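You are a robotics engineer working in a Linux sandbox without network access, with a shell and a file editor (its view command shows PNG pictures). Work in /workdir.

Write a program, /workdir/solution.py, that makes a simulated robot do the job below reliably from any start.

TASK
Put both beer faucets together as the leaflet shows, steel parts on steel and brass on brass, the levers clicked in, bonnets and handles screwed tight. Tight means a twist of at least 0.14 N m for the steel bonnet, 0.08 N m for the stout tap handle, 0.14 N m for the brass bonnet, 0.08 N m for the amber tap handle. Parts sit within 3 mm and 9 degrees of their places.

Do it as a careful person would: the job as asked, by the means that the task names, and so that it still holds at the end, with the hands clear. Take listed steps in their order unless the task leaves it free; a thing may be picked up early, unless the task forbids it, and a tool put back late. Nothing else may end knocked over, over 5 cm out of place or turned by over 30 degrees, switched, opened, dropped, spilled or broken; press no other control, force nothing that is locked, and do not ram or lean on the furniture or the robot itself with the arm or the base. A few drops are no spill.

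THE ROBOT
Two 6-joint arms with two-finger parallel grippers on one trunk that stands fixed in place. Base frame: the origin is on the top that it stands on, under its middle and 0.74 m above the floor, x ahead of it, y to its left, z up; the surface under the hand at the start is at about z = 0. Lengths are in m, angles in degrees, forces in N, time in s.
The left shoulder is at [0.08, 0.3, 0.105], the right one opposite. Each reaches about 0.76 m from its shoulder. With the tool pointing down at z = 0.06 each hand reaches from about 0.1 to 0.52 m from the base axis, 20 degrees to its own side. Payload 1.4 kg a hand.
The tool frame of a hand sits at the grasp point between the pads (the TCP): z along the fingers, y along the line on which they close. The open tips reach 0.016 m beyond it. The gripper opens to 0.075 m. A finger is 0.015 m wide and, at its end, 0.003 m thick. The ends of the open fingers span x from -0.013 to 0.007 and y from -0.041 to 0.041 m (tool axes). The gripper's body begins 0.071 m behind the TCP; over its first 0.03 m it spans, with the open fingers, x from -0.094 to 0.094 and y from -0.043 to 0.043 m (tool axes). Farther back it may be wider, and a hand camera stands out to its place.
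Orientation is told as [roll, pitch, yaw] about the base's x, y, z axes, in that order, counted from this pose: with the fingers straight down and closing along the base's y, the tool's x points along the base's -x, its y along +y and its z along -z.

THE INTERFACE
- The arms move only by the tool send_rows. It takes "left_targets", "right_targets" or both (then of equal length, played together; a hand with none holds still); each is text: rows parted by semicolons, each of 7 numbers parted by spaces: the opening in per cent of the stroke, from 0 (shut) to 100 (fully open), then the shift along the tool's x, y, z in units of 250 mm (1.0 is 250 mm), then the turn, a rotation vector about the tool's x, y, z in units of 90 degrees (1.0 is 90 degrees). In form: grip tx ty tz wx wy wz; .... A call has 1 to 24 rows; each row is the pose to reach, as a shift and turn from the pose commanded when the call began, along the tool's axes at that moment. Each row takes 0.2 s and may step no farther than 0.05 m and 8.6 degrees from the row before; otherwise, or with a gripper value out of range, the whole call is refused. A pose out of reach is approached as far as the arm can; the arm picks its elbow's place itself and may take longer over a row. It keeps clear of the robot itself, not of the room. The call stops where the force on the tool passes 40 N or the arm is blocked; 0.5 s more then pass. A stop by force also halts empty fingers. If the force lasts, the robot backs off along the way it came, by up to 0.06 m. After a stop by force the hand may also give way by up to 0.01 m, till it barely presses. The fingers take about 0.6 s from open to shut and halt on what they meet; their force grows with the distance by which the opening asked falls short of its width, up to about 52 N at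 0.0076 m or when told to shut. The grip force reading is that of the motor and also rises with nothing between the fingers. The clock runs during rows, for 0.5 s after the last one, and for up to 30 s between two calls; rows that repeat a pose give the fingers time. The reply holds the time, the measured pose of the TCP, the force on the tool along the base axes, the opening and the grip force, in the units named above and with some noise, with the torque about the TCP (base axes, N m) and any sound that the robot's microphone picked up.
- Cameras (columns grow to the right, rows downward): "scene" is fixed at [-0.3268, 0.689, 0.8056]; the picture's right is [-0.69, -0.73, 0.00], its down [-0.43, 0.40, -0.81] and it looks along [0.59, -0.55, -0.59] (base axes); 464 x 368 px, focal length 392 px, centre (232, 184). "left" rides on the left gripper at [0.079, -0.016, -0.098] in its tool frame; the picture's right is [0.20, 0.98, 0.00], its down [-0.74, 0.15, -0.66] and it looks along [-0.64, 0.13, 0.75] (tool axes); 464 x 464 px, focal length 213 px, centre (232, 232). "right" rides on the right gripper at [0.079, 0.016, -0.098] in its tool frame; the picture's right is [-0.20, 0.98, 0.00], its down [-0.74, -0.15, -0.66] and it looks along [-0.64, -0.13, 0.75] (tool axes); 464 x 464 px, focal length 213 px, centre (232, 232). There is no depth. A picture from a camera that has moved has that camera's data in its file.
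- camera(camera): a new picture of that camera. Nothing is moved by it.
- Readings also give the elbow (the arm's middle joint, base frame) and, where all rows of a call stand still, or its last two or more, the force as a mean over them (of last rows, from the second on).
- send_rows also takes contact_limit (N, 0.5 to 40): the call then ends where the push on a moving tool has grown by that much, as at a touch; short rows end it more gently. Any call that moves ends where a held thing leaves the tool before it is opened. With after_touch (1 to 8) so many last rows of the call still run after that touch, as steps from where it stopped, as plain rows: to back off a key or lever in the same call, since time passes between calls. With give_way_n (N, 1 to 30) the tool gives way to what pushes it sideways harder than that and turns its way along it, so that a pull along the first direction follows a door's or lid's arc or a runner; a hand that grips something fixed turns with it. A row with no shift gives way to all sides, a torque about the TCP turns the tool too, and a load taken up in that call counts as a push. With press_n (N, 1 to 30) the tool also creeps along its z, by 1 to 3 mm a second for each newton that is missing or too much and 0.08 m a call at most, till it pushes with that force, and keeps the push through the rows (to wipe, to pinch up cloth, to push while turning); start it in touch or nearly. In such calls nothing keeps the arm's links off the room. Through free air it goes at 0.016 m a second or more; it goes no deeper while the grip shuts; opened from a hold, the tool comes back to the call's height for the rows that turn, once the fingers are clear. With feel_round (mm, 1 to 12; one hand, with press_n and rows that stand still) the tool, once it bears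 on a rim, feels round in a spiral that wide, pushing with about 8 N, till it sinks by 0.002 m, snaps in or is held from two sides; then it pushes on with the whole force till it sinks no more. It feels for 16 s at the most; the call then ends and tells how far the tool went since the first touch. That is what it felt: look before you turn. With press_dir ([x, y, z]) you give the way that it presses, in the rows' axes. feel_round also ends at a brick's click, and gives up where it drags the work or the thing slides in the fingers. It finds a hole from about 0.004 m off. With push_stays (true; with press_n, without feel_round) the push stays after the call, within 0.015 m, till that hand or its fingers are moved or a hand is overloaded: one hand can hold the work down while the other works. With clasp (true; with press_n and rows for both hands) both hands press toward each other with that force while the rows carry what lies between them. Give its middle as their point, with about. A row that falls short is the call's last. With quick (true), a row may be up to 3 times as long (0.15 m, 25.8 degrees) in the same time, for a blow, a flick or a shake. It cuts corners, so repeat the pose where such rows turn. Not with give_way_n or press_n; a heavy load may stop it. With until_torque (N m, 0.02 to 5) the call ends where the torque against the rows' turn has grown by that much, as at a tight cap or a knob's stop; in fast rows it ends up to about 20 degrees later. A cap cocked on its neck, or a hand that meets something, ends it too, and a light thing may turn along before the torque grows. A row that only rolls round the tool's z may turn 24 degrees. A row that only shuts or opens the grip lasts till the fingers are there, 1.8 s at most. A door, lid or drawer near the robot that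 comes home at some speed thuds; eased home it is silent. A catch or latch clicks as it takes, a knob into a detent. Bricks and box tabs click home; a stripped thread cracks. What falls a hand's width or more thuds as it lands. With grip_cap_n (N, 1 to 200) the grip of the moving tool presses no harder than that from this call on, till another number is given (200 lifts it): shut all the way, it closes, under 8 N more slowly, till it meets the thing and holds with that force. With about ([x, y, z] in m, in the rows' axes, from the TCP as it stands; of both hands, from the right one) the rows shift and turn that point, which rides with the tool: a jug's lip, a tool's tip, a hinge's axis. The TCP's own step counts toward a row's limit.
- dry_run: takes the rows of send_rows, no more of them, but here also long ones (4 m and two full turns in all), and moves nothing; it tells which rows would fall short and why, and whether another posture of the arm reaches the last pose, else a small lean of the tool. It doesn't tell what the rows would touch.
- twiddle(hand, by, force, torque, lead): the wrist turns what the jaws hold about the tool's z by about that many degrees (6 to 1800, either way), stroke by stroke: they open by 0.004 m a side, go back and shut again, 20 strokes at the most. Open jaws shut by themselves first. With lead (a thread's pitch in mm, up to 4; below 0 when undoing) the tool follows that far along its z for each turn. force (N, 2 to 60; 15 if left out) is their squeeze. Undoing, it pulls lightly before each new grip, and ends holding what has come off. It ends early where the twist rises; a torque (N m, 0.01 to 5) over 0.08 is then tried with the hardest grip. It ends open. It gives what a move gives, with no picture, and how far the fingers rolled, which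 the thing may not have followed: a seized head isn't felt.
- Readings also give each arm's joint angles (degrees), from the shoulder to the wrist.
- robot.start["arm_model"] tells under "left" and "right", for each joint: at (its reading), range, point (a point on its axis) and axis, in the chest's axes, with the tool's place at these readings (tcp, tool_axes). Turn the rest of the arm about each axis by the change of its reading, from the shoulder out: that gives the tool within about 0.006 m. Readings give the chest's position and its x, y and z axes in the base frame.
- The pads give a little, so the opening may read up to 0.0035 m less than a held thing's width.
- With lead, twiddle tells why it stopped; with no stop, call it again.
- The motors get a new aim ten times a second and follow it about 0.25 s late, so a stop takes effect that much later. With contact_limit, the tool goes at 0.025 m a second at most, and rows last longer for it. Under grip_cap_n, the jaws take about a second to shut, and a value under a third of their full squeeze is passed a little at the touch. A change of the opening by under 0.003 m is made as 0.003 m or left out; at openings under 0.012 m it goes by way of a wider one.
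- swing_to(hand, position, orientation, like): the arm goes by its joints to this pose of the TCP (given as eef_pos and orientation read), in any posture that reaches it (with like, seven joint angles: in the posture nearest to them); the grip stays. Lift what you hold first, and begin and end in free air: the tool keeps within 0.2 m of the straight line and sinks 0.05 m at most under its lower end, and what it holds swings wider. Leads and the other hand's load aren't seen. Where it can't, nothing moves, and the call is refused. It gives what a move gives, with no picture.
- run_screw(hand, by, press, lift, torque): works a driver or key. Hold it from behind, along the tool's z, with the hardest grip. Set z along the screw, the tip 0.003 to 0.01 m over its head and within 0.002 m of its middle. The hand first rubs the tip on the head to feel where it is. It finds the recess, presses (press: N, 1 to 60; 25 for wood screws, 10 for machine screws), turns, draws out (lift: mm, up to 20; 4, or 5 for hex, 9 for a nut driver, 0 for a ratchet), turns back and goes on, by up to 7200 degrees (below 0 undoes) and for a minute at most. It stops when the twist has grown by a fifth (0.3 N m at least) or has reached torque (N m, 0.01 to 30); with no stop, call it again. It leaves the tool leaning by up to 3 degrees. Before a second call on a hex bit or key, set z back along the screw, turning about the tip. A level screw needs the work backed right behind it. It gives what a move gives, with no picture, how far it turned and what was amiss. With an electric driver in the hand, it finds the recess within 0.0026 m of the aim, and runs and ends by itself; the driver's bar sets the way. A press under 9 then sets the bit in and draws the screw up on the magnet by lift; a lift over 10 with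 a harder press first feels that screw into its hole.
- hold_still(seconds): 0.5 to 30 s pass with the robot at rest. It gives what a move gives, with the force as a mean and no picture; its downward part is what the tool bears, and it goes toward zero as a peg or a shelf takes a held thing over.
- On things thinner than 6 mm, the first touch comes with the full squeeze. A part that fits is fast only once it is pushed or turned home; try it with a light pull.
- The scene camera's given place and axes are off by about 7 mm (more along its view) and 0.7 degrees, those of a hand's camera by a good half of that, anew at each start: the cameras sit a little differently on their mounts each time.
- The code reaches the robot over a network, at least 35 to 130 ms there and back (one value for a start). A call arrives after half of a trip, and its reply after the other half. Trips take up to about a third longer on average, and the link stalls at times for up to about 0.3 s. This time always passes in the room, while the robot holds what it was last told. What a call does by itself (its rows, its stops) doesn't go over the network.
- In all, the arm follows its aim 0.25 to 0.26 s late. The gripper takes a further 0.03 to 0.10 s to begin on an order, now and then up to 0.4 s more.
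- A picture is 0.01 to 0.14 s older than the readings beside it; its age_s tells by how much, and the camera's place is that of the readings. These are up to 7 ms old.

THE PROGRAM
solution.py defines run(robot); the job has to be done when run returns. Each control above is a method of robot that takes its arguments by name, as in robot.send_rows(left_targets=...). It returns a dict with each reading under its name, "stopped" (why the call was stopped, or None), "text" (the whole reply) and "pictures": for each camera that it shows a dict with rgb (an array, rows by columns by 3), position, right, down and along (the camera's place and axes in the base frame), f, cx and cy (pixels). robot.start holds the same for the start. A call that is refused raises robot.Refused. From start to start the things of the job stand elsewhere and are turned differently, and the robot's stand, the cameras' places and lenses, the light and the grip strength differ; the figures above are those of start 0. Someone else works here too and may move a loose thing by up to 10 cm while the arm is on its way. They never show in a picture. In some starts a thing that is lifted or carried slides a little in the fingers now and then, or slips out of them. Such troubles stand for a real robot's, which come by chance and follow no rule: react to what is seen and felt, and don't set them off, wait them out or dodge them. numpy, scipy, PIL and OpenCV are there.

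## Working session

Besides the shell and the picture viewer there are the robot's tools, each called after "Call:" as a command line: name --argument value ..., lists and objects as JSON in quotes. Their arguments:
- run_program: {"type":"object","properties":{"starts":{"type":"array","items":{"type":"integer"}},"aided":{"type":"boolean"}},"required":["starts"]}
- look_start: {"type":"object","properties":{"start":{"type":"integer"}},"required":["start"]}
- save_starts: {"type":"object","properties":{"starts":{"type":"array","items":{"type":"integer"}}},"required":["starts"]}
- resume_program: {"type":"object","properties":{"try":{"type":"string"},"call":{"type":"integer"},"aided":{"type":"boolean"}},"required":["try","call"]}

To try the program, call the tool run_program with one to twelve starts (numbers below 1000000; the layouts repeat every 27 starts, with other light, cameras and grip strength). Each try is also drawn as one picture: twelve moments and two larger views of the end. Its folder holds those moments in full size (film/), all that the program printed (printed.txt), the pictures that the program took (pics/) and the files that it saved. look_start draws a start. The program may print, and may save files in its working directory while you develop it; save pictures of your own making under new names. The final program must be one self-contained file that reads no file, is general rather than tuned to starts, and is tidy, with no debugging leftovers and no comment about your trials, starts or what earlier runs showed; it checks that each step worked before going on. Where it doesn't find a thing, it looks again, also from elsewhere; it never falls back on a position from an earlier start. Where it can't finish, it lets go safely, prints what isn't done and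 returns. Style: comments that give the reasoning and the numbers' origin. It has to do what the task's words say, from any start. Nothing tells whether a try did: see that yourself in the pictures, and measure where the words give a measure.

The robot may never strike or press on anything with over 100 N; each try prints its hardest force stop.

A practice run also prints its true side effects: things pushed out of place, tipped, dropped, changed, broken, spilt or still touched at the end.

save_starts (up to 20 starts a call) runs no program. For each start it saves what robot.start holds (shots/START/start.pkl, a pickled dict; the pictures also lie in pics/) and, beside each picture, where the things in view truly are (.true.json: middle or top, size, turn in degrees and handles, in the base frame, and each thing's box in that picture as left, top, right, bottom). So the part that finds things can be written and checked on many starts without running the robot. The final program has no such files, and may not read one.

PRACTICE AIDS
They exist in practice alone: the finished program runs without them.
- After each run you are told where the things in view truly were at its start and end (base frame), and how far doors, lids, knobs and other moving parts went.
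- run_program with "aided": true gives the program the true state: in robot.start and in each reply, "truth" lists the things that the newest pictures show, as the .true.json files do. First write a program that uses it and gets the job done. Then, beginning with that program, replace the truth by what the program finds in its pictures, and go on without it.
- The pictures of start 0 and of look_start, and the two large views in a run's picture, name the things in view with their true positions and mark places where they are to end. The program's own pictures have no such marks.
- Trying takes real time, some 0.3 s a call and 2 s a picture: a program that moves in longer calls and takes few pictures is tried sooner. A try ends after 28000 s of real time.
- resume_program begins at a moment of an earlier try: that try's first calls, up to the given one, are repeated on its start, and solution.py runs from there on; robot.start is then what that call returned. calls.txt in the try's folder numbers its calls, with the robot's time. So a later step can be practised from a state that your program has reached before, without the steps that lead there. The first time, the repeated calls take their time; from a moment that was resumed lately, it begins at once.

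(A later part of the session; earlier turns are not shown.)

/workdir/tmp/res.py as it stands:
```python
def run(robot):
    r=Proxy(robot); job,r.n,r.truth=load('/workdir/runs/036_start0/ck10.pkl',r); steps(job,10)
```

```bash
cd /workdir; cat src/g_scene.py; cat src/h_plan.py
```

```text
# ======================================================================================
# The scene: looking at the table, and keeping track of what lies where
# ======================================================================================

BALL = unit(np.array([way for way in np.ndindex(3, 3, 3) if way != (1, 1, 1)]) - 1.0)
# Everything within the arms' working reach, up to the cards.
TABLE_SPOTS = np.stack(np.meshgrid(np.arange(-0.01, 0.535, 0.015), np.arange(-0.465, 0.47, 0.015),
                                   [0.005]), -1).reshape(-1, 3)
TABLE_EDGE = Solid.box((-0.2, -0.7, 0), (-0.035, 0.7, 0.03))
FOUND = 0.27  # contrast along an outline: parts show 0.35 to 0.9, chance fits stay under 0.2


class Scene:
    def __init__(self, robot):
        self.robot = robot
        self.arms = {side: Arm(robot, side) for side in (1, -1)}
        self.room = Room(self.arms)
        self.calibration = Calibration(self.arms)
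        self.parts = make_parts()
        self.mats = {1: None, -1: None}
        self.cards, self.boards = [], []
        # Until they are seen, the stand and the cards get all the room that they might take.
        self.room.solids["stand"] = [Solid.box((0.13, -0.21, 0), (0.42, 0.21, 0.135))]
        self.room.solids["cards"] = [Solid.box((0.45, -0.7, 0), (0.8, 0.7, 0.3))]

    def put(self, part, foot, axis=UP):
        """Records where a part is; a foot of None says that this isn't known."""
        part.foot, part.axis = foot, axis
        self.room.solids[part.name] = [] if foot is None else part.solids()

    def loose_parts(self):
        return [part for part in self.parts if part.faucet is None and part.foot is not None]

    def snapshot(self, arm):
        view = arm.look()
        view.postures = {side: (other.motors.copy(), other.width) for side, other in self.arms.items()}
        return view

    def prepare(self, view):
        """Masks what hides the table in a view, and sorts its colours."""
        self.arms[view.side].repose(view)
        fixed = self.room.solids["robot"] + self.room.solids["stand"]
        bodies = [hull for solid in fixed for hull in [solid.hull(1.5 * MM)]
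                  if hull[:, 2].max() > LITTER]
        for side, (motors, width) in view.postures.items():
            places, radii = self.room.balls(self.arms[side], motors, width, NO_LOAD)
            keep = np.arange(len(radii)) < 8 if side == view.side else radii > 3 * MM
            bodies += list(places[keep, None] + 1.1 * radii[keep, None, None] * BALL)
        view.blocked |= view.silhouette(bodies)
        self.mats[view.side] = paint(view, self.mats[view.side])
        return view

    def look(self, arm):
        return self.prepare(self.snapshot(arm))

    def calibrate(self):
        """Has each hand camera view the stand from a dozen unlike postures. Gives the views."""
        room, calibration, views = self.room, self.calibration, []
        for arm in self.arms.values():
            calibration.measure_mount(arm, [arm.posed(self.robot.start["pictures"][arm.name])])
            arm.follow([arm.motors_for(np.array([0.33, 0.3 * arm.side, 0.15]), tool_axes(0, 10 * DEG))])
        for arm in self.arms.values():
            own, good = [], 0
            for _ in range(24):
                if good == 0:
                    postures, eyes = room.viewpoints(arm, np.array([0.3, 0, 0.1]), (0.28, 0.33),
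                                                     (25 * DEG, 55 * DEG), margin=0.03)
                    merit = -abs(postures - arm.motors).max(1) - 5 * (eyes[:, 2] < 0.28)
                else:
                    middle = stand_frame(calibration.stand)[0] + 0.07 * UP
                    postures, eyes = room.viewpoints(arm, middle, (0.17, 0.30), (10 * DEG, 60 * DEG))
                    merit = -0.25 * abs(postures - arm.motors).max(1)
                if own:
                    # The first steps are small, so that the model so far still finds the edges.
                    used = np.array([view.motors for view in own])
                    novelty = np.linalg.norm(postures[:, None] - used, axis=-1).min(1)
                    merit += np.minimum(novelty, 0.5 if good < 3 else np.inf) * (1 if good else 3)
                if not room.visit(arm, postures, merit):
                    continue
                own.append(self.snapshot(arm))
                reaches = (10, 7, 5, 3, 2, 1.5) if good < 4 else (4, 3, 2, 1.5)
                if calibration.sight(own[-1], good == 0, reaches):
                    good += 1
                    if good in (3, 12):
                        calibration.measure_mount(arm, own)
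                    calibration.solve()
                    room.solids["stand"] = [solid.moved(*stand_frame(calibration.stand))
                                            for solid in stand_solids()]
                if good == 12:
                    break
            if good < 7:
                raise Trouble(f"the {arm.name} camera can't make out the faucet stand")
            views += own
            room.place_robot()
            room.park(arm)
        return [self.prepare(view) for view in views]

    def survey(self, spots, views=()):
        """Adds views till each spot was seen from two sides, as far as the arms can manage."""
        room, views = self.room, list(views)
        others = [name for name in room.solids if name not in ("robot", "stand")]
        spots = spots[room.distance(spots, others) > 12 * MM]
        tries = np.zeros(len(spots))

        def ways_from(view):
            way = view.place - spots
            distance = np.linalg.norm(way, axis=1)
            good = (view.shows(view.pixels(spots), 8) & (distance < 0.36)
                    & (way[:, 2] > 0.55 * distance) & (way @ view.axes[:, 2] < -0.02))
            return np.where(good[:, None], unit(way), np.nan)

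        ways = [np.full(spots.shape, np.nan)] + [ways_from(view) for view in views]
        for arm in self.arms.values():
            for _ in range(25):
                count = np.isfinite(ways).all(-1).sum(0)
                mean = np.nansum(ways, 0) / np.maximum(count, 1)[:, None]
                spread = np.sqrt(np.nansum((ways - mean)**2, (0, 2)))
                need = 0.5 * (count == 0) + 0.5 * ramp(spread, 0.35, 0)
                need *= (need > 0.15) & (tries < 2) & (spots[:, 1] * arm.side > -0.03)
                if not need.any():
                    break
                needy = np.flatnonzero(need)
                nearness = np.exp(-(level_distance(spots[needy, None], spots[needy]) / 0.09)**2)
                k = needy[(nearness @ need[needy]).argmax()]
                tries[level_distance(spots, spots[k]) < 0.025] += 1
                room.park(self.arms[-arm.side])
                if self.view_from_afar(arm, spots[k], [way[k] for way in ways], others):
                    views.append(self.look(arm))
                    ways.append(ways_from(views[-1]))
        return views

    def view_from_afar(self, arm, spot, earlier_ways, ignore):
        postures, eyes = self.room.viewpoints(arm, spot, (0.2, 0.3), (0, 45 * DEG), 8000)
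        clear = self.room.in_sight(arm, postures, eyes, spot, ignore)
        postures, ways = postures[clear], unit(eyes[clear] - spot)
        novelty = np.linalg.norm(ways[:, None] - np.nan_to_num(earlier_ways, nan=9), axis=-1).min(1)
        return self.room.visit(arm, postures, np.minimum(novelty, 0.6) - 0.3 * np.arccos(ways[:, 2])
                               - 0.1 * abs(postures - arm.motors).max(1))

    def take_stock(self, views):
        """Finds the cards, the boards and all parts that aren't on a faucet."""
        map_ = Map(views)
        self.cards = find_cards(map_) or self.cards
        if self.cards:
            self.room.solids["cards"] = [card_solid(card) for card in self.cards]
        self.boards = sum(find_boards(map_, self.fixtures() + self.cards), [])
        self.room.solids["boards"] = self.boards
        for part in self.loose_parts():
            self.put(part, None)
        self.find_missing(map_)

    def fixtures(self):
        return self.room.solids["stand"] + [solid for solid in self.room.solids["robot"]
                                            if solid.hull()[:, 2].min() < 0.01]

    def find_missing(self, map_):
        background = {"black": self.fixtures(), "grey": self.fixtures() + self.boards}
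        for part in self.parts:
            if part.foot is None and part.faucet is None:
                known = self.cards + [TABLE_EDGE] + [solid for other in self.loose_parts()
                                                     for solid in other.solids()]
                contrast, foot, axis = find_part(map_, part, known, background)
                if contrast > FOUND:
                    self.put(part, foot, axis)

    def look_round(self, middle):
        """Finds anew what lies round a place, after a part wasn't there or one was in the way."""
        # A part may have been moved by 0.1 m, and reaches up to 0.05 m from its middle.
        views = self.survey(TABLE_SPOTS[level_distance(TABLE_SPOTS, middle) < 0.15])
        for part in self.loose_parts():
            if level_distance(part.middle(), middle) < 0.11:
                self.put(part, None)
        self.find_missing(Map(views))

    def close_views(self, arm, part):
        """Two near pictures of a part from directions well apart."""
        middle, views = part.middle(), []
        nearest = 0.09 + part.is_rod * part.shape.length / 3
        for extra in (0.05, 0.05, 0.15, 0.15):
            postures, eyes = self.room.viewpoints(arm, middle, (nearest, nearest + extra),
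                                                  (15 * DEG, 50 * DEG), 20000, 12 * MM)
            clear = self.room.in_sight(arm, postures, eyes, middle + 4 * MM * UP, [part.name])
            postures, eyes = postures[clear], eyes[clear]
            merit = -np.linalg.norm(eyes - middle, axis=1) - 0.02 * abs(postures - arm.motors).max(1)
            for view in views:
                merit += 0.1 * np.linalg.norm(unit(eyes - middle) - unit(view.place - middle), axis=1)
            if self.room.visit(arm, postures, merit):
                views.append(self.look(arm))
            if len(views) == 2:
                break
        return views

    def refit(self, part, views, reaches=(12, 8, 5, 3, 2, 1.5), sink=2 * MM, either_way=False):
        """Refines a part's pose; tells whether the last view, and most others, still show it."""
        spread = [5 * MM, 5 * MM, sink], 5 * DEG * part.is_rod
        guesses = [(part.foot, part.axis)]
        if either_way and part.is_rod:
            guesses.append((part.foot + part.shape.length * part.axis, -part.axis))
        foot, axis, contrasts = max((part.fit(views, *guess, *spread, reaches) for guess in guesses),
                                    key=lambda fit: np.nansum(fit[2]))
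        seen = contrasts[np.isfinite(contrasts)]
        if not len(seen) or min(seen[-1], np.median(seen)) < 0.75 * FOUND:
            return False
        self.put(part, foot, axis)
        return True


# ======================================================================================
# Holds, and which of them lead from where a part lies to its place on a faucet
# ======================================================================================

TIP_CORNERS = np.array([(5.6, 0, 15.6), (-7, 0, 15.6)]) * MM  # as the table feels them
FACINGS = np.arange(-180, 180, 7.5) * DEG
LIFT = 45 * MM  # from a part on the table up to where the arm may travel


class Hold:
    """How a part sits in the jaws: its foot in the tool frame, and the lean that stands it up."""

    def __init__(self, foot, lean, bank=0.0):
        self.foot, self.lean, self.bank = foot, lean, bank
        self.axis = tool_axes(0, lean, bank)[2]

    @staticmethod
    def on(arm, foot, axis, centred=True):
        """The hold of a hand on a part in this pose. Closing jaws centre it and turn it square."""
        tcp, axes = arm.pose()
        foot, axis = np.array([foot - tcp, axis]) @ axes * [1, not centred, 1]
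        return Hold(foot, np.arctan2(-axis[0], -axis[2]), np.arcsin(axis[1]))

    @staticmethod
    def from_end(lean, gap):
        """The fingers reach down a part till `gap` above its foot."""
        hold = Hold(np.array([-0.7 + 4 * np.sin(lean), 0, 15.6]) * MM, lean)
        return Hold(hold.foot + (hold.gap() - gap) * hold.axis, lean)

    @staticmethod
    def from_side(lean, height, depth):
        """The fingers cross a part at this height and reach `depth` past its axis."""
        hold = Hold(TIP_CORNERS.mean(0), lean)
        across = np.sign(lean) * np.array([-np.cos(lean), 0, np.sin(lean)])
        beyond = ((TIP_CORNERS - hold.foot) @ across).max()
        return Hold(hold.foot + (beyond - depth) * across - height * hold.axis, lean)

    def slid(self, way):
        return Hold(self.foot + way * self.axis, self.lean, self.bank)

    def gap(self):
        return ((TIP_CORNERS - self.foot) @ self.axis).min()

    def tool(self, foot, facing, frame=np.eye(3)):
        """The tool's pose with the part's foot there and its axis along the frame's z."""
        axes = frame @ tool_axes(facing, self.lean, self.bank)
        tcp = foot - axes @ self.foot
        return tcp, np.broadcast_to(axes, tcp.shape + (3,))

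    def part_pose(self, arm):
        tcp, axes = arm.pose()
        return tcp + axes @ self.foot, axes @ self.axis

    def balls(self, shape):
        if shape.length < 0.03:
            return np.array([[*(self.foot + shape.length / 2 * self.axis),
                              np.hypot(shape.radius, shape.length / 2) - 1 * MM]])
        heights = np.linspace(3 * MM, shape.length - 4 * MM, 9)
        return np.c_[self.foot + heights[:, None] * self.axis, shape.radius_at(heights)]


class Fitting:
    """How a kind of part goes on. Heights are of its foot, in mm above the neck's rim.

    top: what it has to clear; mouth: where it catches if it is off centre; end: how far it
    goes in by itself; home: where it belongs. `force` is the grip that carries it.
    """

    def __init__(self, top, mouth, end, home, force):
        self.top, self.mouth, self.end, self.home = np.array([top, mouth, end, home]) * MM
        self.force = force


STEM = 35.4  # the top of a lever that is clicked in
FITTINGS = {SEAT: Fitting(0, 0, -3.1, -25.4, 25), LEVER: Fitting(0, 0, -12.5, -25.4, 40),
            CUP: Fitting(STEM, STEM, -3.1, -7.5, 25), BONNET: Fitting(STEM, STEM - 13, -4, -8, 25),
            COLLAR: Fitting(STEM, STEM, 9.3, 9.3, 25), HANDLE: Fitting(STEM, STEM, 27.7, 23.3, 40)}
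RING_GAP = 3.1 * MM  # a ring stands out this far under the fingertips


class Faucet:
    def __init__(self, metal, beer, rim):
        self.metal, self.beer, self.rim = metal, beer, rim

    def at(self, height):
        return self.rim + np.multiply.outer(height, UP)


class Pick:
    """A way to take a part: by this arm with this hold, from this side of it."""

    def __init__(self, arm, hold, spin, width, opening, merit):
        self.arm, self.hold, self.spin, self.merit = arm, hold, spin, merit
        self.width, self.opening = width, opening

    def tool(self, part):
        return self.hold.tool(part.foot, self.spin, part_frame(part.axis))


def part_frame(axis):
    """Axes with z along a part; where it lies, x points down."""
    if axis[2] > 0.7:
        return from_rotvec(np.cross(UP, axis))
    down = unit(axis * axis[2] - UP)
    return np.stack([down, np.cross(axis, down), axis], 1)


def holds_for(part):
    """Holds that the table allows, each with its spins, the part's width there and a merit.

    The camera on one side and the gripper's body on the other let the tool lean from -28 to
    38 degrees over the table.
    """
    shape = part.shape
    if part.axis[2] > 0.7:
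        # At the necks the wrist's range asks for some 22 degrees.
        return [(Hold.from_end(lean * DEG, RING_GAP), FACINGS, 2 * shape.radius, -abs(lean - 22) / 80)
                for lean in (22, 29, 36, 12, 0, -12, -22)]
    # A lever by its stem, a handle near its middle: lower down, the fingers would meet the faucet.
    height, depth = {LEVER: (38 * MM, 3.8 * MM), HANDLE: (55 * MM, 7.5 * MM)}.get(
        shape, (shape.length / 2, 4 * MM))
    heights = height + np.array([0, 8, -8, 16, -16])[:1 + 2 * part.is_rod + 2 * (shape is HANDLE)] * MM
    spins = np.array([0, -8, 8, -16, 16]) * DEG
    return [(Hold.from_side(lean * DEG, at, depth), spins + np.pi * (lean < 0),
             2 * shape.radius_at(at), -abs(abs(lean) - 64) / 200 - abs(at - height) / (80 * MM))
            for lean in (64, 72, 81, 90, 102, 115, -64, -77, -90, -102, -115) for at in heights]


class Planner:
    def __init__(self, scene):
        self.scene, self.room = scene, scene.room
        self.spurned = {side: np.zeros((0, 6)) for side in scene.arms}  # postures that failed

    def spurn(self, arm, tcp, axes):
        self.spurned[arm.side] = np.r_[self.spurned[arm.side], [arm.motors_for(tcp, axes)]]

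    def comfort(self, arm, tcps, axes, opening, ignore=()):
        """How well (up to 1; under 0: not at all) the arm can take each row of tool poses."""
        motors = arm.motors_for(tcps, axes)
        merit = np.minimum((joint_room(motors) - 2.5 * DEG) / (12 * DEG), 1).min(-1)
        for posture in self.spurned[arm.side]:
            merit[(abs(motors - posture).max(-1) < 9 * DEG).any(-1)] = -1
        usable = merit > 0
        gaps = self.room.clearance(arm, motors[usable].reshape(-1, 6), opening, NO_LOAD, ignore, True)
        gaps = gaps.reshape(-1, motors.shape[-2]).min(-1)
        # Near the ends of the wrist's sway, small moves of the tool take large ones of the joints.
        sway = abs(motors[usable, :, 4] - np.pi / 2).max(-1)
        merit[usable] = np.minimum(merit[usable], gaps / (6 * MM)) * (1 - (sway / 1.6)**2)
        return merit

    def at_faucet(self, arm, hold, faucet, heights, opening, ignore=()):
        """The comfort of each of FACINGS, with the held part's foot at these heights."""
        tcps, axes = hold.tool(faucet.at(np.array(heights)), FACINGS[:, None])
        return self.comfort(arm, tcps, axes, opening, ignore)

    def ways_on(self, arm, hold, part, faucet, width):
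        fitting = FITTINGS[part.shape]
        heights = fitting.top + 15 * MM, fitting.end + 4 * MM
        return self.at_faucet(arm, hold, faucet, heights, width + 8 * MM, [part.name])

    def picks(self, part, arms, faucet=None, ignore=(), known=None):
        """Ways to take a part, best first; with a faucet, only those that bring it there."""
        picks, known = [], {} if known is None else known
        for hold, spins, width, merit in holds_for(part):
            tcps, axes = hold.tool(part.foot, spins[:, None], part_frame(part.axis))
            tcps = tcps + np.array([[0], [LIFT / 3], [LIFT]]) * UP
            for arm in arms:
                key = arm.side, hold.lean, *hold.foot
                if faucet and key not in known:
                    known[key] = self.ways_on(arm, hold, part, faucet, width).max()
                onward = known[key] if faucet and hold.lean > 0 else -1 if faucet else 1
                for slack in (13 * MM, 7 * MM) if onward > 0 else ():
                    comfort = self.comfort(arm, tcps, np.broadcast_to(axes, tcps.shape + (3,)),
                                           width + slack, [part.name, *ignore])
                    worth = (np.sqrt(np.maximum(comfort, 0) * onward) + merit - 0.25 * (slack < 0.01)
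                             - (part.axis[2] < 0.7) * abs(np.sin(spins)))
                    picks += [Pick(arm, hold, spins[k], width, width + slack, worth[k])
                              for k in np.flatnonzero(comfort > 0)]
        return sorted(picks, key=lambda pick: -pick.merit)

    def resting_places(self, arm, part, hold, opening, faucet):
        """Poses on the bare mat, best first, that a held part can be brought to.

        With a faucet, only those from which it can then be taken straight there.
        """
        spots, known = TABLE_SPOTS[::7], {}
        free = self.room.distance(spots, [part.name], 0.1) - part.is_rod * part.shape.length / 2
        away = level_distance(spots, arm_foot(arm.side))
        merit = (np.minimum(free, 0.06) - 0.3 * abs(away - 0.24)
                 - 0.05 * level_distance(spots, arm.pose()[0]))
        usable = (free > 0.025) & (spots[:, 0] > 0.08) & (abs(spots[:, 1]) < 0.42)
        ghost = copy.copy(part)
        for spot in spots[usable][np.argsort(-merit[usable])][:40]:
            outward = azimuth(spot - arm_foot(arm.side))
            for yaw in outward + np.array([0, 30, -30, 60, -60, 90, -90, 120, -120]) * DEG:
                ghost.foot, ghost.axis = resting_pose(part, spot, yaw)
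                spin = np.pi * (hold.lean < 0) if part.is_rod else yaw
                tcp, axes = hold.tool(ghost.foot, spin, part_frame(ghost.axis))
                if (self.comfort(arm, tcp + np.array([[[0], [LIFT]]]) * UP, np.array([[axes] * 2]),
                                 opening, [part.name])[0] > 0.25
                        and (not faucet or any(onward.merit > 0.4 for onward in self.picks(
                            ghost, self.scene.arms.values(), faucet, known=known)[:1]))):
                    yield ghost.foot, ghost.axis, spin


def resting_pose(part, spot, yaw):
    """Foot and axis of a part that rests on the mat, a rod with its top toward `yaw`."""
    if not part.is_rod:
        return spot * [1, 1, 0], UP
    # A lever rests on its ball and its top end, a handle on its ferrule and its belly.
    slope, height = (-4.2 * DEG, 8.8 * MM) if part.shape is LEVER else (3 * DEG, 9 * MM)
    axis = heading(yaw) * np.cos(slope) + UP * np.sin(slope)
    return spot * [1, 1, 0] + height * UP - part.shape.length / 2 * heading(yaw), axis
```

```bash
cd /workdir; cat src/i_hands.py; cat src/k_run.py; cat dev/r1.py dev/mk.sh dev/res.sh
```

```text
# ======================================================================================
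# Taking parts and putting them down
# ======================================================================================

class Lost(Trouble):
    """A part isn't where it was thought to be, or something unknown lies beside it."""

    def __init__(self, part, how, place):
        super().__init__(f"the {part.name} {how}")
        self.part, self.place = part, place


def grips(arm, width):
    """Whether the shut jaws are as wide as the part; the pads give by up to 3.5 mm."""
    return -3.7 * MM < arm.width - width < 2.5 * MM


class Hands:
    def __init__(self, scene):
        self.scene, self.room, self.arms = scene, scene.room, scene.arms
        self.planner = Planner(scene)
        self.arm = self.part = self.hold = self.width = None  # of the part in hand

    def approach(self, arm, tcp, axes, way_back, opening=None):
        """Goes to a pose short of this one, and tells whether the robot would go on to it."""
        self.room.park(self.arms[-arm.side])
        try:
            self.room.travel(arm, arm.motors_for(tcp + way_back, axes), opening)
            if arm.balks_at([arm.motors_for(tcp, axes)]) is None:
                return True
        except Trouble as trouble:
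            log(trouble)
        self.planner.spurn(arm, tcp, axes)
        return False

    def take(self, part, arm, faucet):
        """Picks a part up after a close look; with a faucet, in a way that suits it."""
        scene = self.scene
        self.room.park(self.arms[-arm.side])
        views = scene.close_views(arm, part)
        if views and not scene.refit(part, views, either_way=True):
            raise Lost(part, "isn't where it lay", part.middle())
        for _ in range(6):
            pick = next(iter(self.planner.picks(part, [arm], faucet)), None)
            if pick is None:
                return None
            if self.approach(arm, *pick.tool(part), LIFT * UP, pick.opening):
                break
        else:
            return None
        views.append(scene.look(arm))
        if not scene.refit(part, views):
            raise Lost(part, "was moved", part.middle())
        self.reach_down(part, pick, views)
        arm.shut(FITTINGS[part.shape].force)
        if not grips(arm, pick.width):
            missed = Lost(part, f"wasn't in the jaws ({arm.width / MM:.1f} mm)", part.middle())
            self.back_off(arm, pick.opening, LIFT * UP)
            raise missed
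        self.arm, self.part, self.width = arm, part, arm.width
        self.note(Hold.on(arm, part.foot, part.axis))
        scene.put(part, None)
        arm.shift(LIFT * UP)
        self.check_hold()
        return pick

    def reach_down(self, part, pick, views):
        """Brings the open jaws round a part. The table, where it is felt, corrects its height."""
        arm = pick.arm
        tcp, axes = pick.tool(part)
        tips = (TIP_CORNERS @ axes.T)[:, 2].min() - abs(axes[2, 1]) * pick.opening / 2
        above = tcp[2] + tips - part.lowest()
        arm.glide(tcp + (part.shape.radius + 6 * MM) * UP, axes, 6 * MM)
        arm.settle(tcp + (part.shape.radius + 6 * MM) * UP, axes, TIP_CORNERS.mean(0), 1.5 * MM)
        under = [tcp + TIP_CORNERS @ axes.T + side * pick.opening / 2 * axes[:, 1] for side in (-1, 1)]
        if part.lowest() < 3.5 * MM and self.room.distance(np.array(under), [part.name]).min() > 5 * MM:
            arm.glide(tcp - (above + 4.5 * MM) * UP, axes, 2.5 * MM)
            now, now_axes = arm.pose()
            felt = now[2] + (TIP_CORNERS @ now_axes.T)[:, 2].min() - abs(axes[2, 1]) * pick.opening / 2
            log(f"felt {felt / MM:.1f} seen {part.lowest() / MM:.1f}")
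            if felt > part.lowest() + 4.5 * MM:
                self.back_off(arm, pick.opening, LIFT * UP)
                raise Lost(part, "has something in the way beside it", part.middle())
            self.scene.put(part, part.foot + (felt - part.lowest()) * UP, part.axis)
            if not part.is_rod:
                self.scene.refit(part, views, (3, 2, 1.5), 0.1 * MM)
            tcp, axes = pick.tool(part)
        arm.glide(tcp, axes, 2.5 * MM)
        arm.settle(tcp, axes, TIP_CORNERS.mean(0), 0.7 * MM)

    def back_off(self, arm, opening, way):
        """Opens the jaws and draws them away, as far as the arm reaches."""
        arm.relax()
        arm.open(opening)
        tcp, axes = arm.pose()
        ends = tcp + np.linspace(1, 0.1, 10)[:, None] * way
        reachable = joint_room(arm.motors_for(ends, np.array([axes] * 10))) > 2 * DEG
        if reachable.any():
            arm.glide(ends[reachable.argmax()], axes, 6 * MM)

    def note(self, hold):
        self.hold, self.arm.load = hold, hold.balls(self.part.shape)

    def forget(self):
        self.arm.load = NO_LOAD
        self.arm = self.part = self.hold = None

    def check_grip(self):
        if self.arm.width < self.width - 3 * MM:
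            lost = Lost(self.part, "slipped out", self.hold.part_pose(self.arm)[0])
            self.forget()
            raise lost

    def check_hold(self):
        """Looks how far the part has slid in the jaws. One camera can't tell how it leans."""
        arm, part = self.arm, self.part
        self.check_grip()
        view = self.scene.look(arm)
        view.blocked[:] = 0
        foot, axis, contrasts = part.fit([view], *self.hold.part_pose(arm), [1 * MM, 0.3 * MM, 1 * MM],
                                         0, (6, 4, 3, 2, 1.5), arm.pose()[1])
        hold = Hold.on(arm, foot, axis)
        log("hold", (hold.foot - self.hold.foot) / MM, contrasts)
        hook("hold", self, view, hold)
        if contrasts[0] > FOUND:
            self.note(hold)

    def post_watch(self):
        """Brings the other hand's camera beside the rod in hand; tells whether it got there."""
        room, watcher = self.room, self.arms[-self.arm.side]
        foot, axis = self.hold.part_pose(self.arm)
        target, across = foot + 0.4 * self.part.shape.length * axis, self.arm.pose()[1][:, 1]
        for farthest in (0.22, 0.32):
            postures, eyes = room.viewpoints(watcher, target, (farthest - 0.1, farthest),
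                                             (45 * DEG, 90 * DEG), 20000, 0.03)
            aside = abs(unit(eyes - target) @ across)
            usable = (room.in_sight(watcher, postures, eyes, foot) & (aside > 0.45)
                      & ((eyes - target) @ self.arm.pose()[1][:, 2] > -0.05))
            merit = aside - 3 * np.linalg.norm(eyes - target, axis=1)
            log("watch", len(postures), usable.sum(), merit[usable].max(initial=-9))
            if room.visit(watcher, postures[usable], merit[usable]):
                return True
        return False

    def watch(self):
        """Finds with both hands' cameras how the rod sits in the jaws; tells whether it shows."""
        arm = self.arm
        self.check_grip()
        tcp, axes = arm.pose()
        own, other = arm.look(), self.arms[-arm.side].look()
        other.blocked |= other.silhouette([
            tcp + on_finger(piece, finger, arm.width) @ axes.T
            for piece in FINGER_PIECES + [GRIPPER_BODY] for finger in (-1, 1)])
        foot, axis, contrasts = self.part.seek([own, other], *self.hold.part_pose(arm), axes)
        hold = Hold.on(arm, foot, axis, centred=False)
        log("watched", (hold.foot - self.hold.foot) / MM, f"{(hold.lean - self.hold.lean) / DEG:.1f} bank {hold.bank / DEG:.1f}", contrasts)
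        hook("watch", self, [own, other], hold)
        if contrasts[1] > 0.45:
            self.note(hold)
        return contrasts[1] > 0.45

    def set_aside(self, faucet=None):
        """Puts the part in hand on the bare mat; with a faucet, where it can be taken there."""
        arm, part, hold, opening = self.arm, self.part, self.hold, self.width + 13 * MM
        for foot, axis, spin in self.planner.resting_places(arm, part, hold, opening, faucet):
            tcp, axes = hold.tool(foot, spin, part_frame(axis))
            arrived = self.approach(arm, tcp, axes, LIFT * UP)
            self.check_grip()
            if arrived:
                break
        else:
            raise Trouble(f"there is no room to put the {part.name} down")
        arm.glide(tcp + 6 * MM * UP, axes, 6 * MM)
        arm.glide(tcp - 2 * MM * UP, axes, 2 * MM)
        self.scene.put(part, hold.part_pose(arm)[0] * [1, 1, 0] + foot[2] * UP, axis)
        self.forget()
        self.back_off(arm, opening, LIFT * UP)

    def get_free(self):
        """After a mishap: puts down what is carried, and draws back from whatever is near."""
        if self.part:
            self.check_grip()
            # Straight up frees it from a neck or a lever.
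            self.back_off(self.arm, 0.0, (STEM * MM + 25 * MM) * UP)
            self.set_aside()
        for arm in self.arms.values():
            if self.room.clearance(arm, arm.motors)[0] < 8 * MM:
                self.back_off(arm, max(arm.opening, arm.width + 10 * MM), -40 * MM * arm.pose()[1][:, 2])

    def fetch(self, part, faucet):
        """Ends with the part in hand, held so that it can be brought to the faucet."""
        for _ in range(5):
            onward = faucet
            picks = self.planner.picks(part, self.arms.values(), faucet)
            if not picks or picks[0].merit < 0.15:
                aside = self.planner.picks(part, self.arms.values())
                if aside and (not picks or aside[0].merit > picks[0].merit + 0.25):
                    picks, onward = aside, None
            if not picks:
                raise Trouble(f"no hand can get at the {part.name}")
            log(part.name, picks[0].arm.name, f"lean {picks[0].hold.lean / DEG:.0f} merit {picks[0].merit:.2f}",
                "" if onward else "aside")
            pick = self.take(part, picks[0].arm, onward)
            if pick and onward:
                return
            if pick:
                self.set_aside(faucet)
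        raise Trouble(f"the {part.name} can't be taken in a way that suits its faucet")


LEAFLET = ("seat", "lever", "cup", "bonnet", "collar", "handle")  # each on both faucets in turn


def run(robot):
    job, undone = Job(robot), {}
    if not job.insist(job.look_over):
        print("Not done: nothing is fitted, as the table couldn't be made out.")
    for kind in LEAFLET:
        for faucet in job.faucets:
            if faucet in undone or not job.insist(job.fit, kind, faucet):
                undone.setdefault(faucet, []).append(kind)
    for faucet in job.faucets:
        if faucet not in undone and not job.insist(job.finish, faucet):
            undone[faucet] = ["standing the handle upright"]
    for arm in job.arms.values():
        job.insist(job.room.park, arm)
    for faucet in job.faucets:
        print(f"Not done on the {faucet.metal} faucet: {', '.join(undone[faucet])}." if faucet in undone
              else f"The {faucet.metal} faucet is put together.")
import traceback
STEPS=[(k,i) for k in('seat','lever','cup','bonnet','collar','handle') for i in(0,1)]
def h_hold(h,view,hold,tag='hold'):
    r=h.scene.robot; f,a=hold.part_pose(h.arm); mid=f+a*h.part.shape.length/2; t=true_of(r,h.part,mid); name=f'{r.n:04d}_{tag}'
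    overlay(view,[(h.part.shape,*h.hold.part_pose(h.arm)),(h.part.shape,f,a)],name,*((120,2) if h.part.is_rod else (40,6)))
    v=copy.copy(view); v.rgb=v.rgb.astype(np.uint8); dump((v,h.part,h.hold,hold,h.arm.pose(),t),name+'.pkl')
    if t: log('  true',tag,(mid-t['centre'])/MM,'tilt %.0f/%d'%(np.arccos(a[2])/DEG,t['tilt']))
def h_over(job,faucet):
    h=job.hands; h_hold(h,job.scene.look(h.arm),h.hold,'over')
class Halt(Exception): pass
def h_straight(job,part,views,f,a):
    r=job.scene.robot; t=true_of(r,part,part.middle())
    for k,v in enumerate(views): overlay(v,[(part.shape,part.foot,UP),(part.shape,f,a)],f'{r.n:04d}_straight{k}',120,2)
    if t: log('  true straight',t['centre'],t['tilt'],t['yaw'])
def h_watch(h,views,hold):
    r=h.scene.robot; f,a=hold.part_pose(h.arm); mid=f+a*h.part.shape.length/2; t=true_of(r,h.part,mid); name=f'{r.n:04d}_watch'
    for k,v in enumerate(views): overlay(v,[(h.part.shape,*h.hold.part_pose(h.arm)),(h.part.shape,f,a)],name+str(k),120,2)
    vs=[v.showing(v.rgb.astype(np.uint8)) for v in views]; dump((vs,h.part,h.hold,hold,h.arm.pose(),t),name+'.pkl')
    if t: log('  true watch',(mid-t['centre'])/MM,'tilt %.0f/%d'%(np.arccos(a[2])/DEG,t['tilt']))
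def h_mishap(job,trouble):
    r=job.scene.robot; log('MISHAP',r.n,trouble,'|',' < '.join(f.name for f in traceback.extract_tb(trouble.__traceback__)[::-1][:4]),''.join(job.arms[1].heard[-3:]+job.arms[-1].heard[-3:]))
    dump((job,r.n,r.truth),f'mis{r.n}.pkl')
HOOKS.update(hold=h_hold,over=h_over,straight=h_straight,watch=h_watch,mishap=h_mishap)
def steps(job,first=0,last=12):
    r=job.scene.robot
    for n,(kind,i) in list(enumerate(STEPS))[first:last]:
        f=job.faucets[i]; log('=====',n,kind,f.metal,'call',r.n,'t',r.last['time'])
        try:
            if not job.insist(job.fit,kind,f): log('GAVE UP'); print('GAVE UP',n); return
        except Halt: return
        except Exception: traceback.print_exc(); log(traceback.format_exc()); return
        p=job.part_for(kind,f); a=min(job.arms.values(),key=lambda a:level_distance(a.pose()[0],f.rim)); snap(a.look(),f'{r.n:04d}_done'); t=true_of(r,p,p.middle())
        if t: log('  done',t['centre'],t['tilt'],(p.middle()-t['centre'])/MM)
        dump((job,r.n,r.truth),f'ck{n+1}.pkl'); log('CK',n+1,r.n)
    if last<12: return
    for f in job.faucets: job.insist(job.finish,f)
    for a in job.arms.values(): job.room.park(a)
    log('END',r.n,r.last['time'])
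def run(robot):
    job=Job(Proxy(robot)); job.look_over(); job.scene.calibration.sightings=[]; r=job.scene.robot
    dump((job,r.n,r.truth),'ck0.pkl'); log('CK',0,r.n,[p.name for p in job.scene.parts if p.foot is None]); steps(job)
#!/bin/bash
cd /workdir; cat src/*.py dev/h.py "$@" > solution.py
#!/bin/bash
# res.sh TRY N [extra file]: build a solution that resumes from checkpoint N of that try
cd /workdir; cat > tmp/res.py <<EOT
def run(robot):
    r=Proxy(robot); job,r.n,r.truth=load('/workdir/runs/$1/ck$2.pkl',r); steps(job,$2)
EOT
dev/mk.sh dev/r1.py tmp/res.py $3; grep "^CK $2 " runs/$1/log.txt
```

```bash
cd /workdir; cat src/j_job.py
```

```text
# ======================================================================================
# The job
# ======================================================================================

# Where to try next when a part catches on the mouth (mm; first along the hand's facing,
# the way that its camera judges worst). The fits and their chamfers allow about 1.3 mm.
OFFSETS = np.array([(0, 0), (1.8, 0), (-1.8, 0), (0, 1.8), (0, -1.8), (3.3, 1.2), (-3.3, -1.2),
                    (-2.7, 2), (2.7, -2), (1, 3.4), (-1, -3.4), (5, 0), (-5, 0)]) * MM


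class Thread:
    """How a part is screwed on: holds to run it down, and holds for its last, firm turns.

    Those are made with `grip` and `load` (N; along the hand's facing and up), and have to
    meet `twist` (N m).
    """

    def __init__(self, running_holds, firm_holds, grip, load, twist):
        self.running_holds, self.firm_holds = running_holds, firm_holds
        self.grip, self.load, self.twist = grip, np.array([load[0], 0, load[1]]), twist


THREAD_LENGTH = 1120 * DEG  # both threads take three turns
BONNET_HOLDS = [Hold.from_end(lean * DEG, 4 * MM) for lean in (22, 15, 30)]
THREADS = {
    # The pads slip on a bonnet at 0.012 N m for each N of grip, which spares its thread.
    BONNET: Thread(BONNET_HOLDS, BONNET_HOLDS, 30, (0, -1.5), 0.18),
    # A lever spins in its seat at about 0.07 N m, which is all that its handle then gets.
    # Leant on the bonnet it stands 0.016 N m more for each N. The light pull lifts the handle
    # off the collar, so that the twist that the wrist feels is the thread's own.
    HANDLE: Thread([Hold.from_side(lean * DEG, 65 * MM, 9 * MM) for lean in (60, 50, 70, 85)],
                   [Hold.from_end(lean * DEG, 78 * MM) for lean in (32, 38, 45)], 52, (7, 3), 0.11)}


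class Job:
    def __init__(self, robot):
        self.scene = Scene(robot)
        self.room, self.arms = self.scene.room, self.scene.arms
        self.hands = Hands(self.scene)
        self.planner = self.hands.planner
        self.faucets = []

    def look_over(self):
        scene = self.scene
        views = scene.calibrate()
        place, axes = stand_frame(scene.calibration.stand)
        self.faucets = [Faucet("steel", "stout", place + axes @ NECK_RIM),
                        Faucet("brass", "amber", place + axes @ (NECK_RIM * [1, -1, 1]))]
        scene.take_stock(scene.survey(TABLE_SPOTS, views))

    def part_for(self, kind, faucet):
        owner = {"seat": ("first", "second"), "cup": ("first", "second"), "handle": (faucet.beer,)}
        names = [f"{name} {kind}" for name in owner.get(kind, (faucet.metal,))]
        parts = [part for part in self.scene.parts if part.name in names and part.faucet in (None, faucet)]
        return min(parts, key=lambda part: -1 if part.faucet else np.inf if part.foot is None
                   else level_distance(part.foot, faucet.rim))

    def bring_over(self, faucet, screwed):
        """Carries the part in hand over its faucet. Gives the hand's facing there."""
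        hands = self.hands
        arm, part, fitting = hands.arm, hands.part, FITTINGS[hands.part.shape]
        for _ in range(8):
            comfort = self.planner.ways_on(arm, hands.hold, part, faucet, hands.width)
            # The middle of a free range is the surest; a screw wants room to turn clockwise.
            merit = sum(np.roll(np.maximum(comfort, 0), k) for k in range(-2, 9 if screwed else 3))
            k = np.where(comfort > 0, merit * np.sqrt(np.maximum(comfort, 0)), -1).argmax()
            if comfort[k] <= 0:
                break
            tcp, axes = hands.hold.tool(faucet.at(fitting.end + 4 * MM), FACINGS[k])
            arrived = hands.approach(arm, tcp, axes, (fitting.top - fitting.end + 11 * MM) * UP)
            hands.check_grip()
            if arrived:
                return FACINGS[k]
        raise Trouble(f"the {part.name} can't be brought over the {faucet.metal} faucet")

    def lower(self, faucet, facing):
        """Lowers the part in hand into the neck or over the lever, feeling for the opening."""
        hands = self.hands
        arm, fitting = hands.arm, FITTINGS[hands.part.shape]
        probe = min(7 * MM, fitting.mouth - fitting.end)

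        def pose(height, offset):
            return hands.hold.tool(faucet.at(height) + turn(2, facing) @ np.r_[offset, 0], facing)

        def reached():
            return hands.hold.part_pose(arm)[0][2] - faucet.rim[2]

        def hover(height, offset):
            arm.glide(*pose(height + 3.5 * MM, offset), 3 * MM)
            arm.settle(*pose(height + 3.5 * MM, offset), hands.hold.foot, 0.5 * MM)

        def sink(height, offset, enough, push):
            # Aiming 2.5 mm too low presses with about 1 N.
            arm.glide(*pose(height - 2.5 * MM, offset), 2 * MM)
            log("sink", offset / MM, turn(2, -facing) @ (hands.hold.part_pose(arm)[0] - faucet.rim) / MM)
            if reached() > enough:
                arm.play(arm.pushing(arm.motors_for(*pose(reached(), offset)), -push * UP) + DITHER)
                log("shake", turn(2, -facing) @ (hands.hold.part_pose(arm)[0] - faucet.rim) / MM)
            return reached() < enough

        watched = hands.part.shape is HANDLE and hands.post_watch() and hands.watch()
        if fitting.mouth - fitting.end < 10 * MM and not watched:
            # So short a way in can only be told from a touch beside the opening.
            beside = np.array([0, 6 * MM])
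            hover(fitting.top + 2 * MM, beside)
            sink(fitting.mouth - 3.5 * MM, beside, np.inf, 0)
            hands.note(hands.hold.slid(fitting.mouth - reached()))
            arm.shift(5 * MM * UP)
        for k, offset in enumerate(OFFSETS):
            hover(fitting.mouth if k else fitting.top, offset)
            sunk = sink(fitting.mouth - probe, offset, fitting.mouth - 0.5 * probe, 2.5)
            if watched and hands.watch():
                # A handle pivots easily in the jaws, and may go down beside the lever.
                foot = hands.hold.part_pose(arm)[0]
                sunk = reached() < fitting.mouth - 0.5 * probe and level_distance(foot, faucet.rim) < 5 * MM
            if sunk:
                break
            arm.shift((fitting.mouth + 4 * MM - reached()) * UP)
            hands.check_grip()
        else:
            raise Trouble(f"the {hands.part.name} won't go on")
        if fitting.end < fitting.mouth - probe:
            sink(fitting.end, OFFSETS[0], fitting.end + 2 * MM, 3.5)
        hands.check_grip()
        self.room.park(self.arms[-arm.side])

    def let_go(self, faucet, height):
        hands = self.hands
        arm, part, hold = hands.arm, hands.part, hands.hold
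        hands.forget()
        part.faucet = faucet
        self.scene.put(part, faucet.at(height))
        self.withdraw(arm, hold, hands.width + 10 * MM, faucet)

    def withdraw(self, arm, hold, opening, faucet):
        tcp, axes = arm.pose()
        tops = [part.foot[2] + part.shape.length for part in self.scene.parts if part.faucet is faucet]
        way = -40 * MM * axes[:, 2] if hold.lean > 40 * DEG else np.maximum(
            max(tops + [faucet.rim[2]]) + 25 * MM - tcp[2], 20 * MM) * unit(UP - axes[:, 2])
        self.hands.back_off(arm, opening, way)

    def regrip(self, part, holds, width, sweep=0.0, load=0 * UP):
        """Sets open jaws round a part on a faucet. Gives the arm, the hold and the free facings.

        They span up to `sweep`, clockwise, and leave the joints room to push with `load`.
        """
        faucet, height, opening = part.faucet, part.foot[2] - part.faucet.rim[2], width + 11 * MM
        for _ in range(8):
            options = []
            for arm in self.arms.values():
                for rank, hold in enumerate(holds):
                    heights = height + np.array([0, 4 * MM] if sweep else [-12 * MM, 15 * MM])
                    comfort = self.planner.at_faucet(arm, hold, faucet, heights, opening, [part.name])
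                    aims = arm.pushing(arm.motors_for(*hold.tool(part.foot, FACINGS)),
                                       turn(2, FACINGS) @ load)
                    comfort[joint_room(aims) < 3 * DEG] = -1
                    facings, ease = best_run(comfort, sweep)
                    nearness = level_distance(arm.pose()[0], faucet.rim) < 0.1
                    if len(facings) > (3 if sweep else 0):
                        options.append((len(facings) + 5 * ease - rank + 2 * nearness, arm, hold, facings))
            if not options:
                break
            _, arm, hold, facings = max(options, key=lambda option: option[0])
            middle = facings[len(facings) // 2]
            tcp, axes = hold.tool(part.foot, middle)
            if self.hands.approach(arm, tcp, axes, -45 * MM * axes[:, 2], opening):
                arm.glide(tcp, axes)
                arm.settle(tcp, axes, TIP_CORNERS.mean(0), 0.8 * MM)
                if sweep:
                    self.stroke(arm, hold, part.foot, middle, facings[0])
                return arm, hold, facings
        raise Trouble(f"no hand can get at the {part.name} on its faucet")

    def click(self, part):
        """Presses a lever that stands in its neck straight down till it snaps in."""
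        faucet, fitting = part.faucet, FITTINGS[LEVER]
        holds = [Hold.from_end(lean * DEG, 45 * MM) for lean in (22, 29, 36)]
        arm, hold, _ = self.regrip(part, holds, 9 * MM)
        self.take_hold(arm, hold, part, 45)
        start, pushes = arm.motors.copy(), [0]
        arm.heard.clear()
        # The catch takes at 15 to 18 N.
        for push in (8, 12, 15, 18, 21, 24, 28):
            arm.play([arm.pushing(start, -force * UP) for force in np.linspace(pushes[-1], push, 4)])
            pushes.append(push)
            log("push", push, (hold.part_pose(arm)[0] - faucet.rim) / MM, arm.heard[-1])
            if "snap" in "".join(arm.heard):
                break
        clicked = "snap" in "".join(arm.heard)
        arm.relax()
        if clicked:
            self.scene.put(part, faucet.at(fitting.home))
        self.withdraw(arm, hold, 24 * MM, faucet)
        if not clicked:
            raise Trouble(f"the {part.name} didn't click")

    def stroke(self, arm, hold, foot, first, last, load=0 * UP):
        """Swings the hand about a part's axis. Gives the twist (N m) that it ends with."""
        facings = np.linspace(first, last, int(abs(last - first) / (5.5 * DEG)) + 2)[1:]
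        forces = turn(2, facings) @ load
        arm.trace(*hold.tool(foot, facings), forces)
        # The roll joint tells best: it has the least friction, and the load hardly turns it.
        behind = abs(arm.aim - arm.pushing(arm.motors, forces[-1]))[5] * STIFFNESS[5]
        return (behind - ROLL_FRICTION) / np.cos(hold.lean)

    def take_hold(self, arm, hold, part, force):
        """Shuts the jaws on a part on a faucet, which has to be there."""
        faucet, width = part.faucet, width_at(part.shape, hold)
        arm.shut(force)
        if not grips(arm, width):
            self.withdraw(arm, hold, width + 12 * MM, faucet)
            part.faucet = None
            raise Lost(part, "has left its faucet", faucet.rim)

    def run_down(self, part, angle):
        """Turns a part down its thread with a light grip, by this angle or till it resists."""
        thread = THREADS[part.shape]
        arm, hold, facings = self.regrip(part, thread.running_holds, 2 * part.shape.radius, 150 * DEG)
        opening = arm.opening
        while True:
            self.take_hold(arm, hold, part, 20)
            twist = self.stroke(arm, hold, part.foot, facings[0], facings[-1], -1.5 * UP)
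            angle -= facings[0] - facings[-1]
            log(f"left {angle / DEG:.0f} twist {twist:.2f} width {arm.width / MM:.1f}", arm.heard[-1])
            arm.play([arm.motors_for(*hold.tool(part.foot, facings[-1]))] * 2, opening)
            if angle < 0 or (part.shape is BONNET and twist > 0.15):
                break
            self.stroke(arm, hold, part.foot, facings[-1], facings[0])
        self.withdraw(arm, hold, opening, part.faucet)

    def tighten(self, part):
        """Gives a part short firm turns; tells whether it stood the twist through two of them."""
        thread = THREADS[part.shape]
        arm, hold, facings = self.regrip(part, thread.firm_holds, 2 * part.shape.radius, 45 * DEG,
                                         thread.load)
        opening, stops, twists = arm.opening, np.linspace(facings[0], facings[-1], 7), [0]
        while True:
            self.take_hold(arm, hold, part, thread.grip)
            arm.lean_on(turn(2, facings[0]) @ thread.load)
            felt = [self.stroke(arm, hold, part.foot, *ends, thread.load) for ends in zip(stops, stops[1:])]
            twists.append(np.mean(felt[1:]))
            log("twists", np.array(felt), f"{arm.name} lean {hold.lean / DEG:.0f}", facings[[0, -1]] / DEG,
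                (hold.part_pose(arm)[0] - part.foot) / MM, "".join(arm.heard[-8:]))
            tight = min(twists[-2:]) > thread.twist
            if tight or len(twists) > 4:
                break
            arm.relax()
            arm.open(opening)
            self.stroke(arm, hold, part.foot, facings[-1], facings[0])
        self.withdraw(arm, hold, opening, part.faucet)
        return tight

    def straighten(self, part):
        """Stands a handle upright: its lever stays wherever it is left within some 3 degrees."""
        arm, hold, facings = self.regrip(part, THREADS[HANDLE].running_holds, 2 * HANDLE.radius, 90 * DEG)
        opening, ends = arm.opening, facings[[0, -1]]
        for _ in range(3):
            # The jaws centre it along one line at a time, and the camera judges one at a time.
            for before, facing in (ends[[0, 0]], ends):
                self.stroke(arm, hold, part.foot, before, facing)
                self.take_hold(arm, hold, part, 15)
                arm.settle(*hold.tool(part.foot, facing), TIP_CORNERS.mean(0), 0.6 * MM)
                arm.open(opening)
            views = [arm.look()]
            self.stroke(arm, hold, part.foot, ends[1], ends[0])
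            views.append(arm.look())
            foot, axis, _ = part.fit(views, part.foot, UP, 1.5 * MM, 2 * DEG, (8, 5, 3, 2, 1.5),
                                     by_paint=False)
            off = level_distance(foot + HANDLE.length / 2 * axis, part.foot)
            log(f"straight {off / MM:.1f}", (foot - part.foot) / MM, axis / DEG, _)
            hook("straight", self, part, views, foot, axis)
            if off < 1.6 * MM:
                break
        self.withdraw(arm, hold, opening, part.faucet)
        if off > 3 * MM:
            raise Trouble(f"the {part.name} stands {off / MM:.0f} mm off")

    def screw(self, part):
        """Screws a part that stands on its thread tight."""
        faucet, fitting = part.faucet, FITTINGS[part.shape]
        self.scene.put(part, faucet.at((fitting.end + fitting.home) / 2))
        for angle in (THREAD_LENGTH, np.pi, 2 * np.pi, THREAD_LENGTH):
            self.run_down(part, angle)
            self.scene.put(part, faucet.at(fitting.home))
            if self.tighten(part):
                return
        raise Trouble(f"the {part.name} won't come tight")

    def place(self, part, faucet):
        self.hands.fetch(part, faucet)
        fitting = FITTINGS[part.shape]
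        facing = self.bring_over(faucet, part.shape is HANDLE)
        hook("over", self, faucet)
        self.lower(faucet, facing)
        if part.shape is HANDLE:
            self.start_thread(faucet, facing)
        self.let_go(faucet, fitting.end if part.shape in (LEVER, BONNET, HANDLE) else fitting.home)

    def start_thread(self, faucet, facing):
        """Turns the handle in hand as far as there is room, so that it stands when let go."""
        hands = self.hands
        comfort = self.planner.ways_on(hands.arm, hands.hold, hands.part, faucet, hands.width)
        ahead = np.roll(comfort, -1 - abs(FACINGS - facing).argmin())[::-1]
        room = np.argmin(np.r_[ahead[1:9] > 0.12, False]) * 7.5 * DEG
        self.stroke(hands.arm, hands.hold, faucet.at(FITTINGS[HANDLE].end), facing, facing - room, -2 * UP)

    def fit(self, kind, faucet):
        """Does one step of the leaflet on one faucet, or what is left of it."""
        if self.part_for(kind, faucet).foot is None:
            self.scene.take_stock(self.scene.survey(TABLE_SPOTS))
        part = self.part_for(kind, faucet)
        if part.foot is None:
            raise Trouble(f"the {part.name} can't be found")
        if part.faucet is None:
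            self.place(part, faucet)
        if part.shape is LEVER:
            self.click(part)
        if part.shape in THREADS:
            self.screw(part)

    def finish(self, faucet):
        """Leaves a faucet's handle upright; comes last, when no more work can nudge it."""
        if self.part_for("handle", faucet).faucet is None:
            self.fit("handle", faucet)
        self.straighten(self.part_for("handle", faucet))

    def insist(self, step, *arguments):
        """Tries a step till it is done, clearing up after each mishap. Tells whether it is."""
        for _ in range(6):
            try:
                step(*arguments)
                return True
            except Trouble as trouble:
                print(f"Mishap: {trouble}.")
                hook("mishap", self, trouble)
                self.recover(trouble)
        return False

    def recover(self, trouble):
        """Empties and frees both hands, and looks for a part that got lost."""
        for _ in range(3):
            try:
                self.hands.get_free()
                if isinstance(trouble, Lost):
                    self.scene.put(trouble.part, None)
                    self.scene.look_round(trouble.place)
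                return
            except Trouble as further:
                print(f"Mishap: {further}.")
                trouble = further if isinstance(further, Lost) else trouble


def best_run(comfort, sweep):
    """The longest clockwise run of free FACINGS within `sweep`, and its least comfort."""
    count = round(sweep / (7.5 * DEG)) + 1
    runs = [np.roll(comfort[::-1], k + 1)[:count] for k in range(len(comfort))]
    runs = [run[:np.argmin(np.r_[run > 0.12, False])] for run in runs]
    k = max(range(len(runs)), key=lambda k: (len(runs[k]), runs[k].min(initial=1), runs[k].sum()))
    return FACINGS[k] - 7.5 * DEG * np.arange(len(runs[k])), runs[k].min(initial=1)


def width_at(shape, hold):
    """How wide a part is where the pads take it."""
    return 2 * shape.radius_at(hold.gap() + np.arange(0, 15, 3) * MM).max()
```

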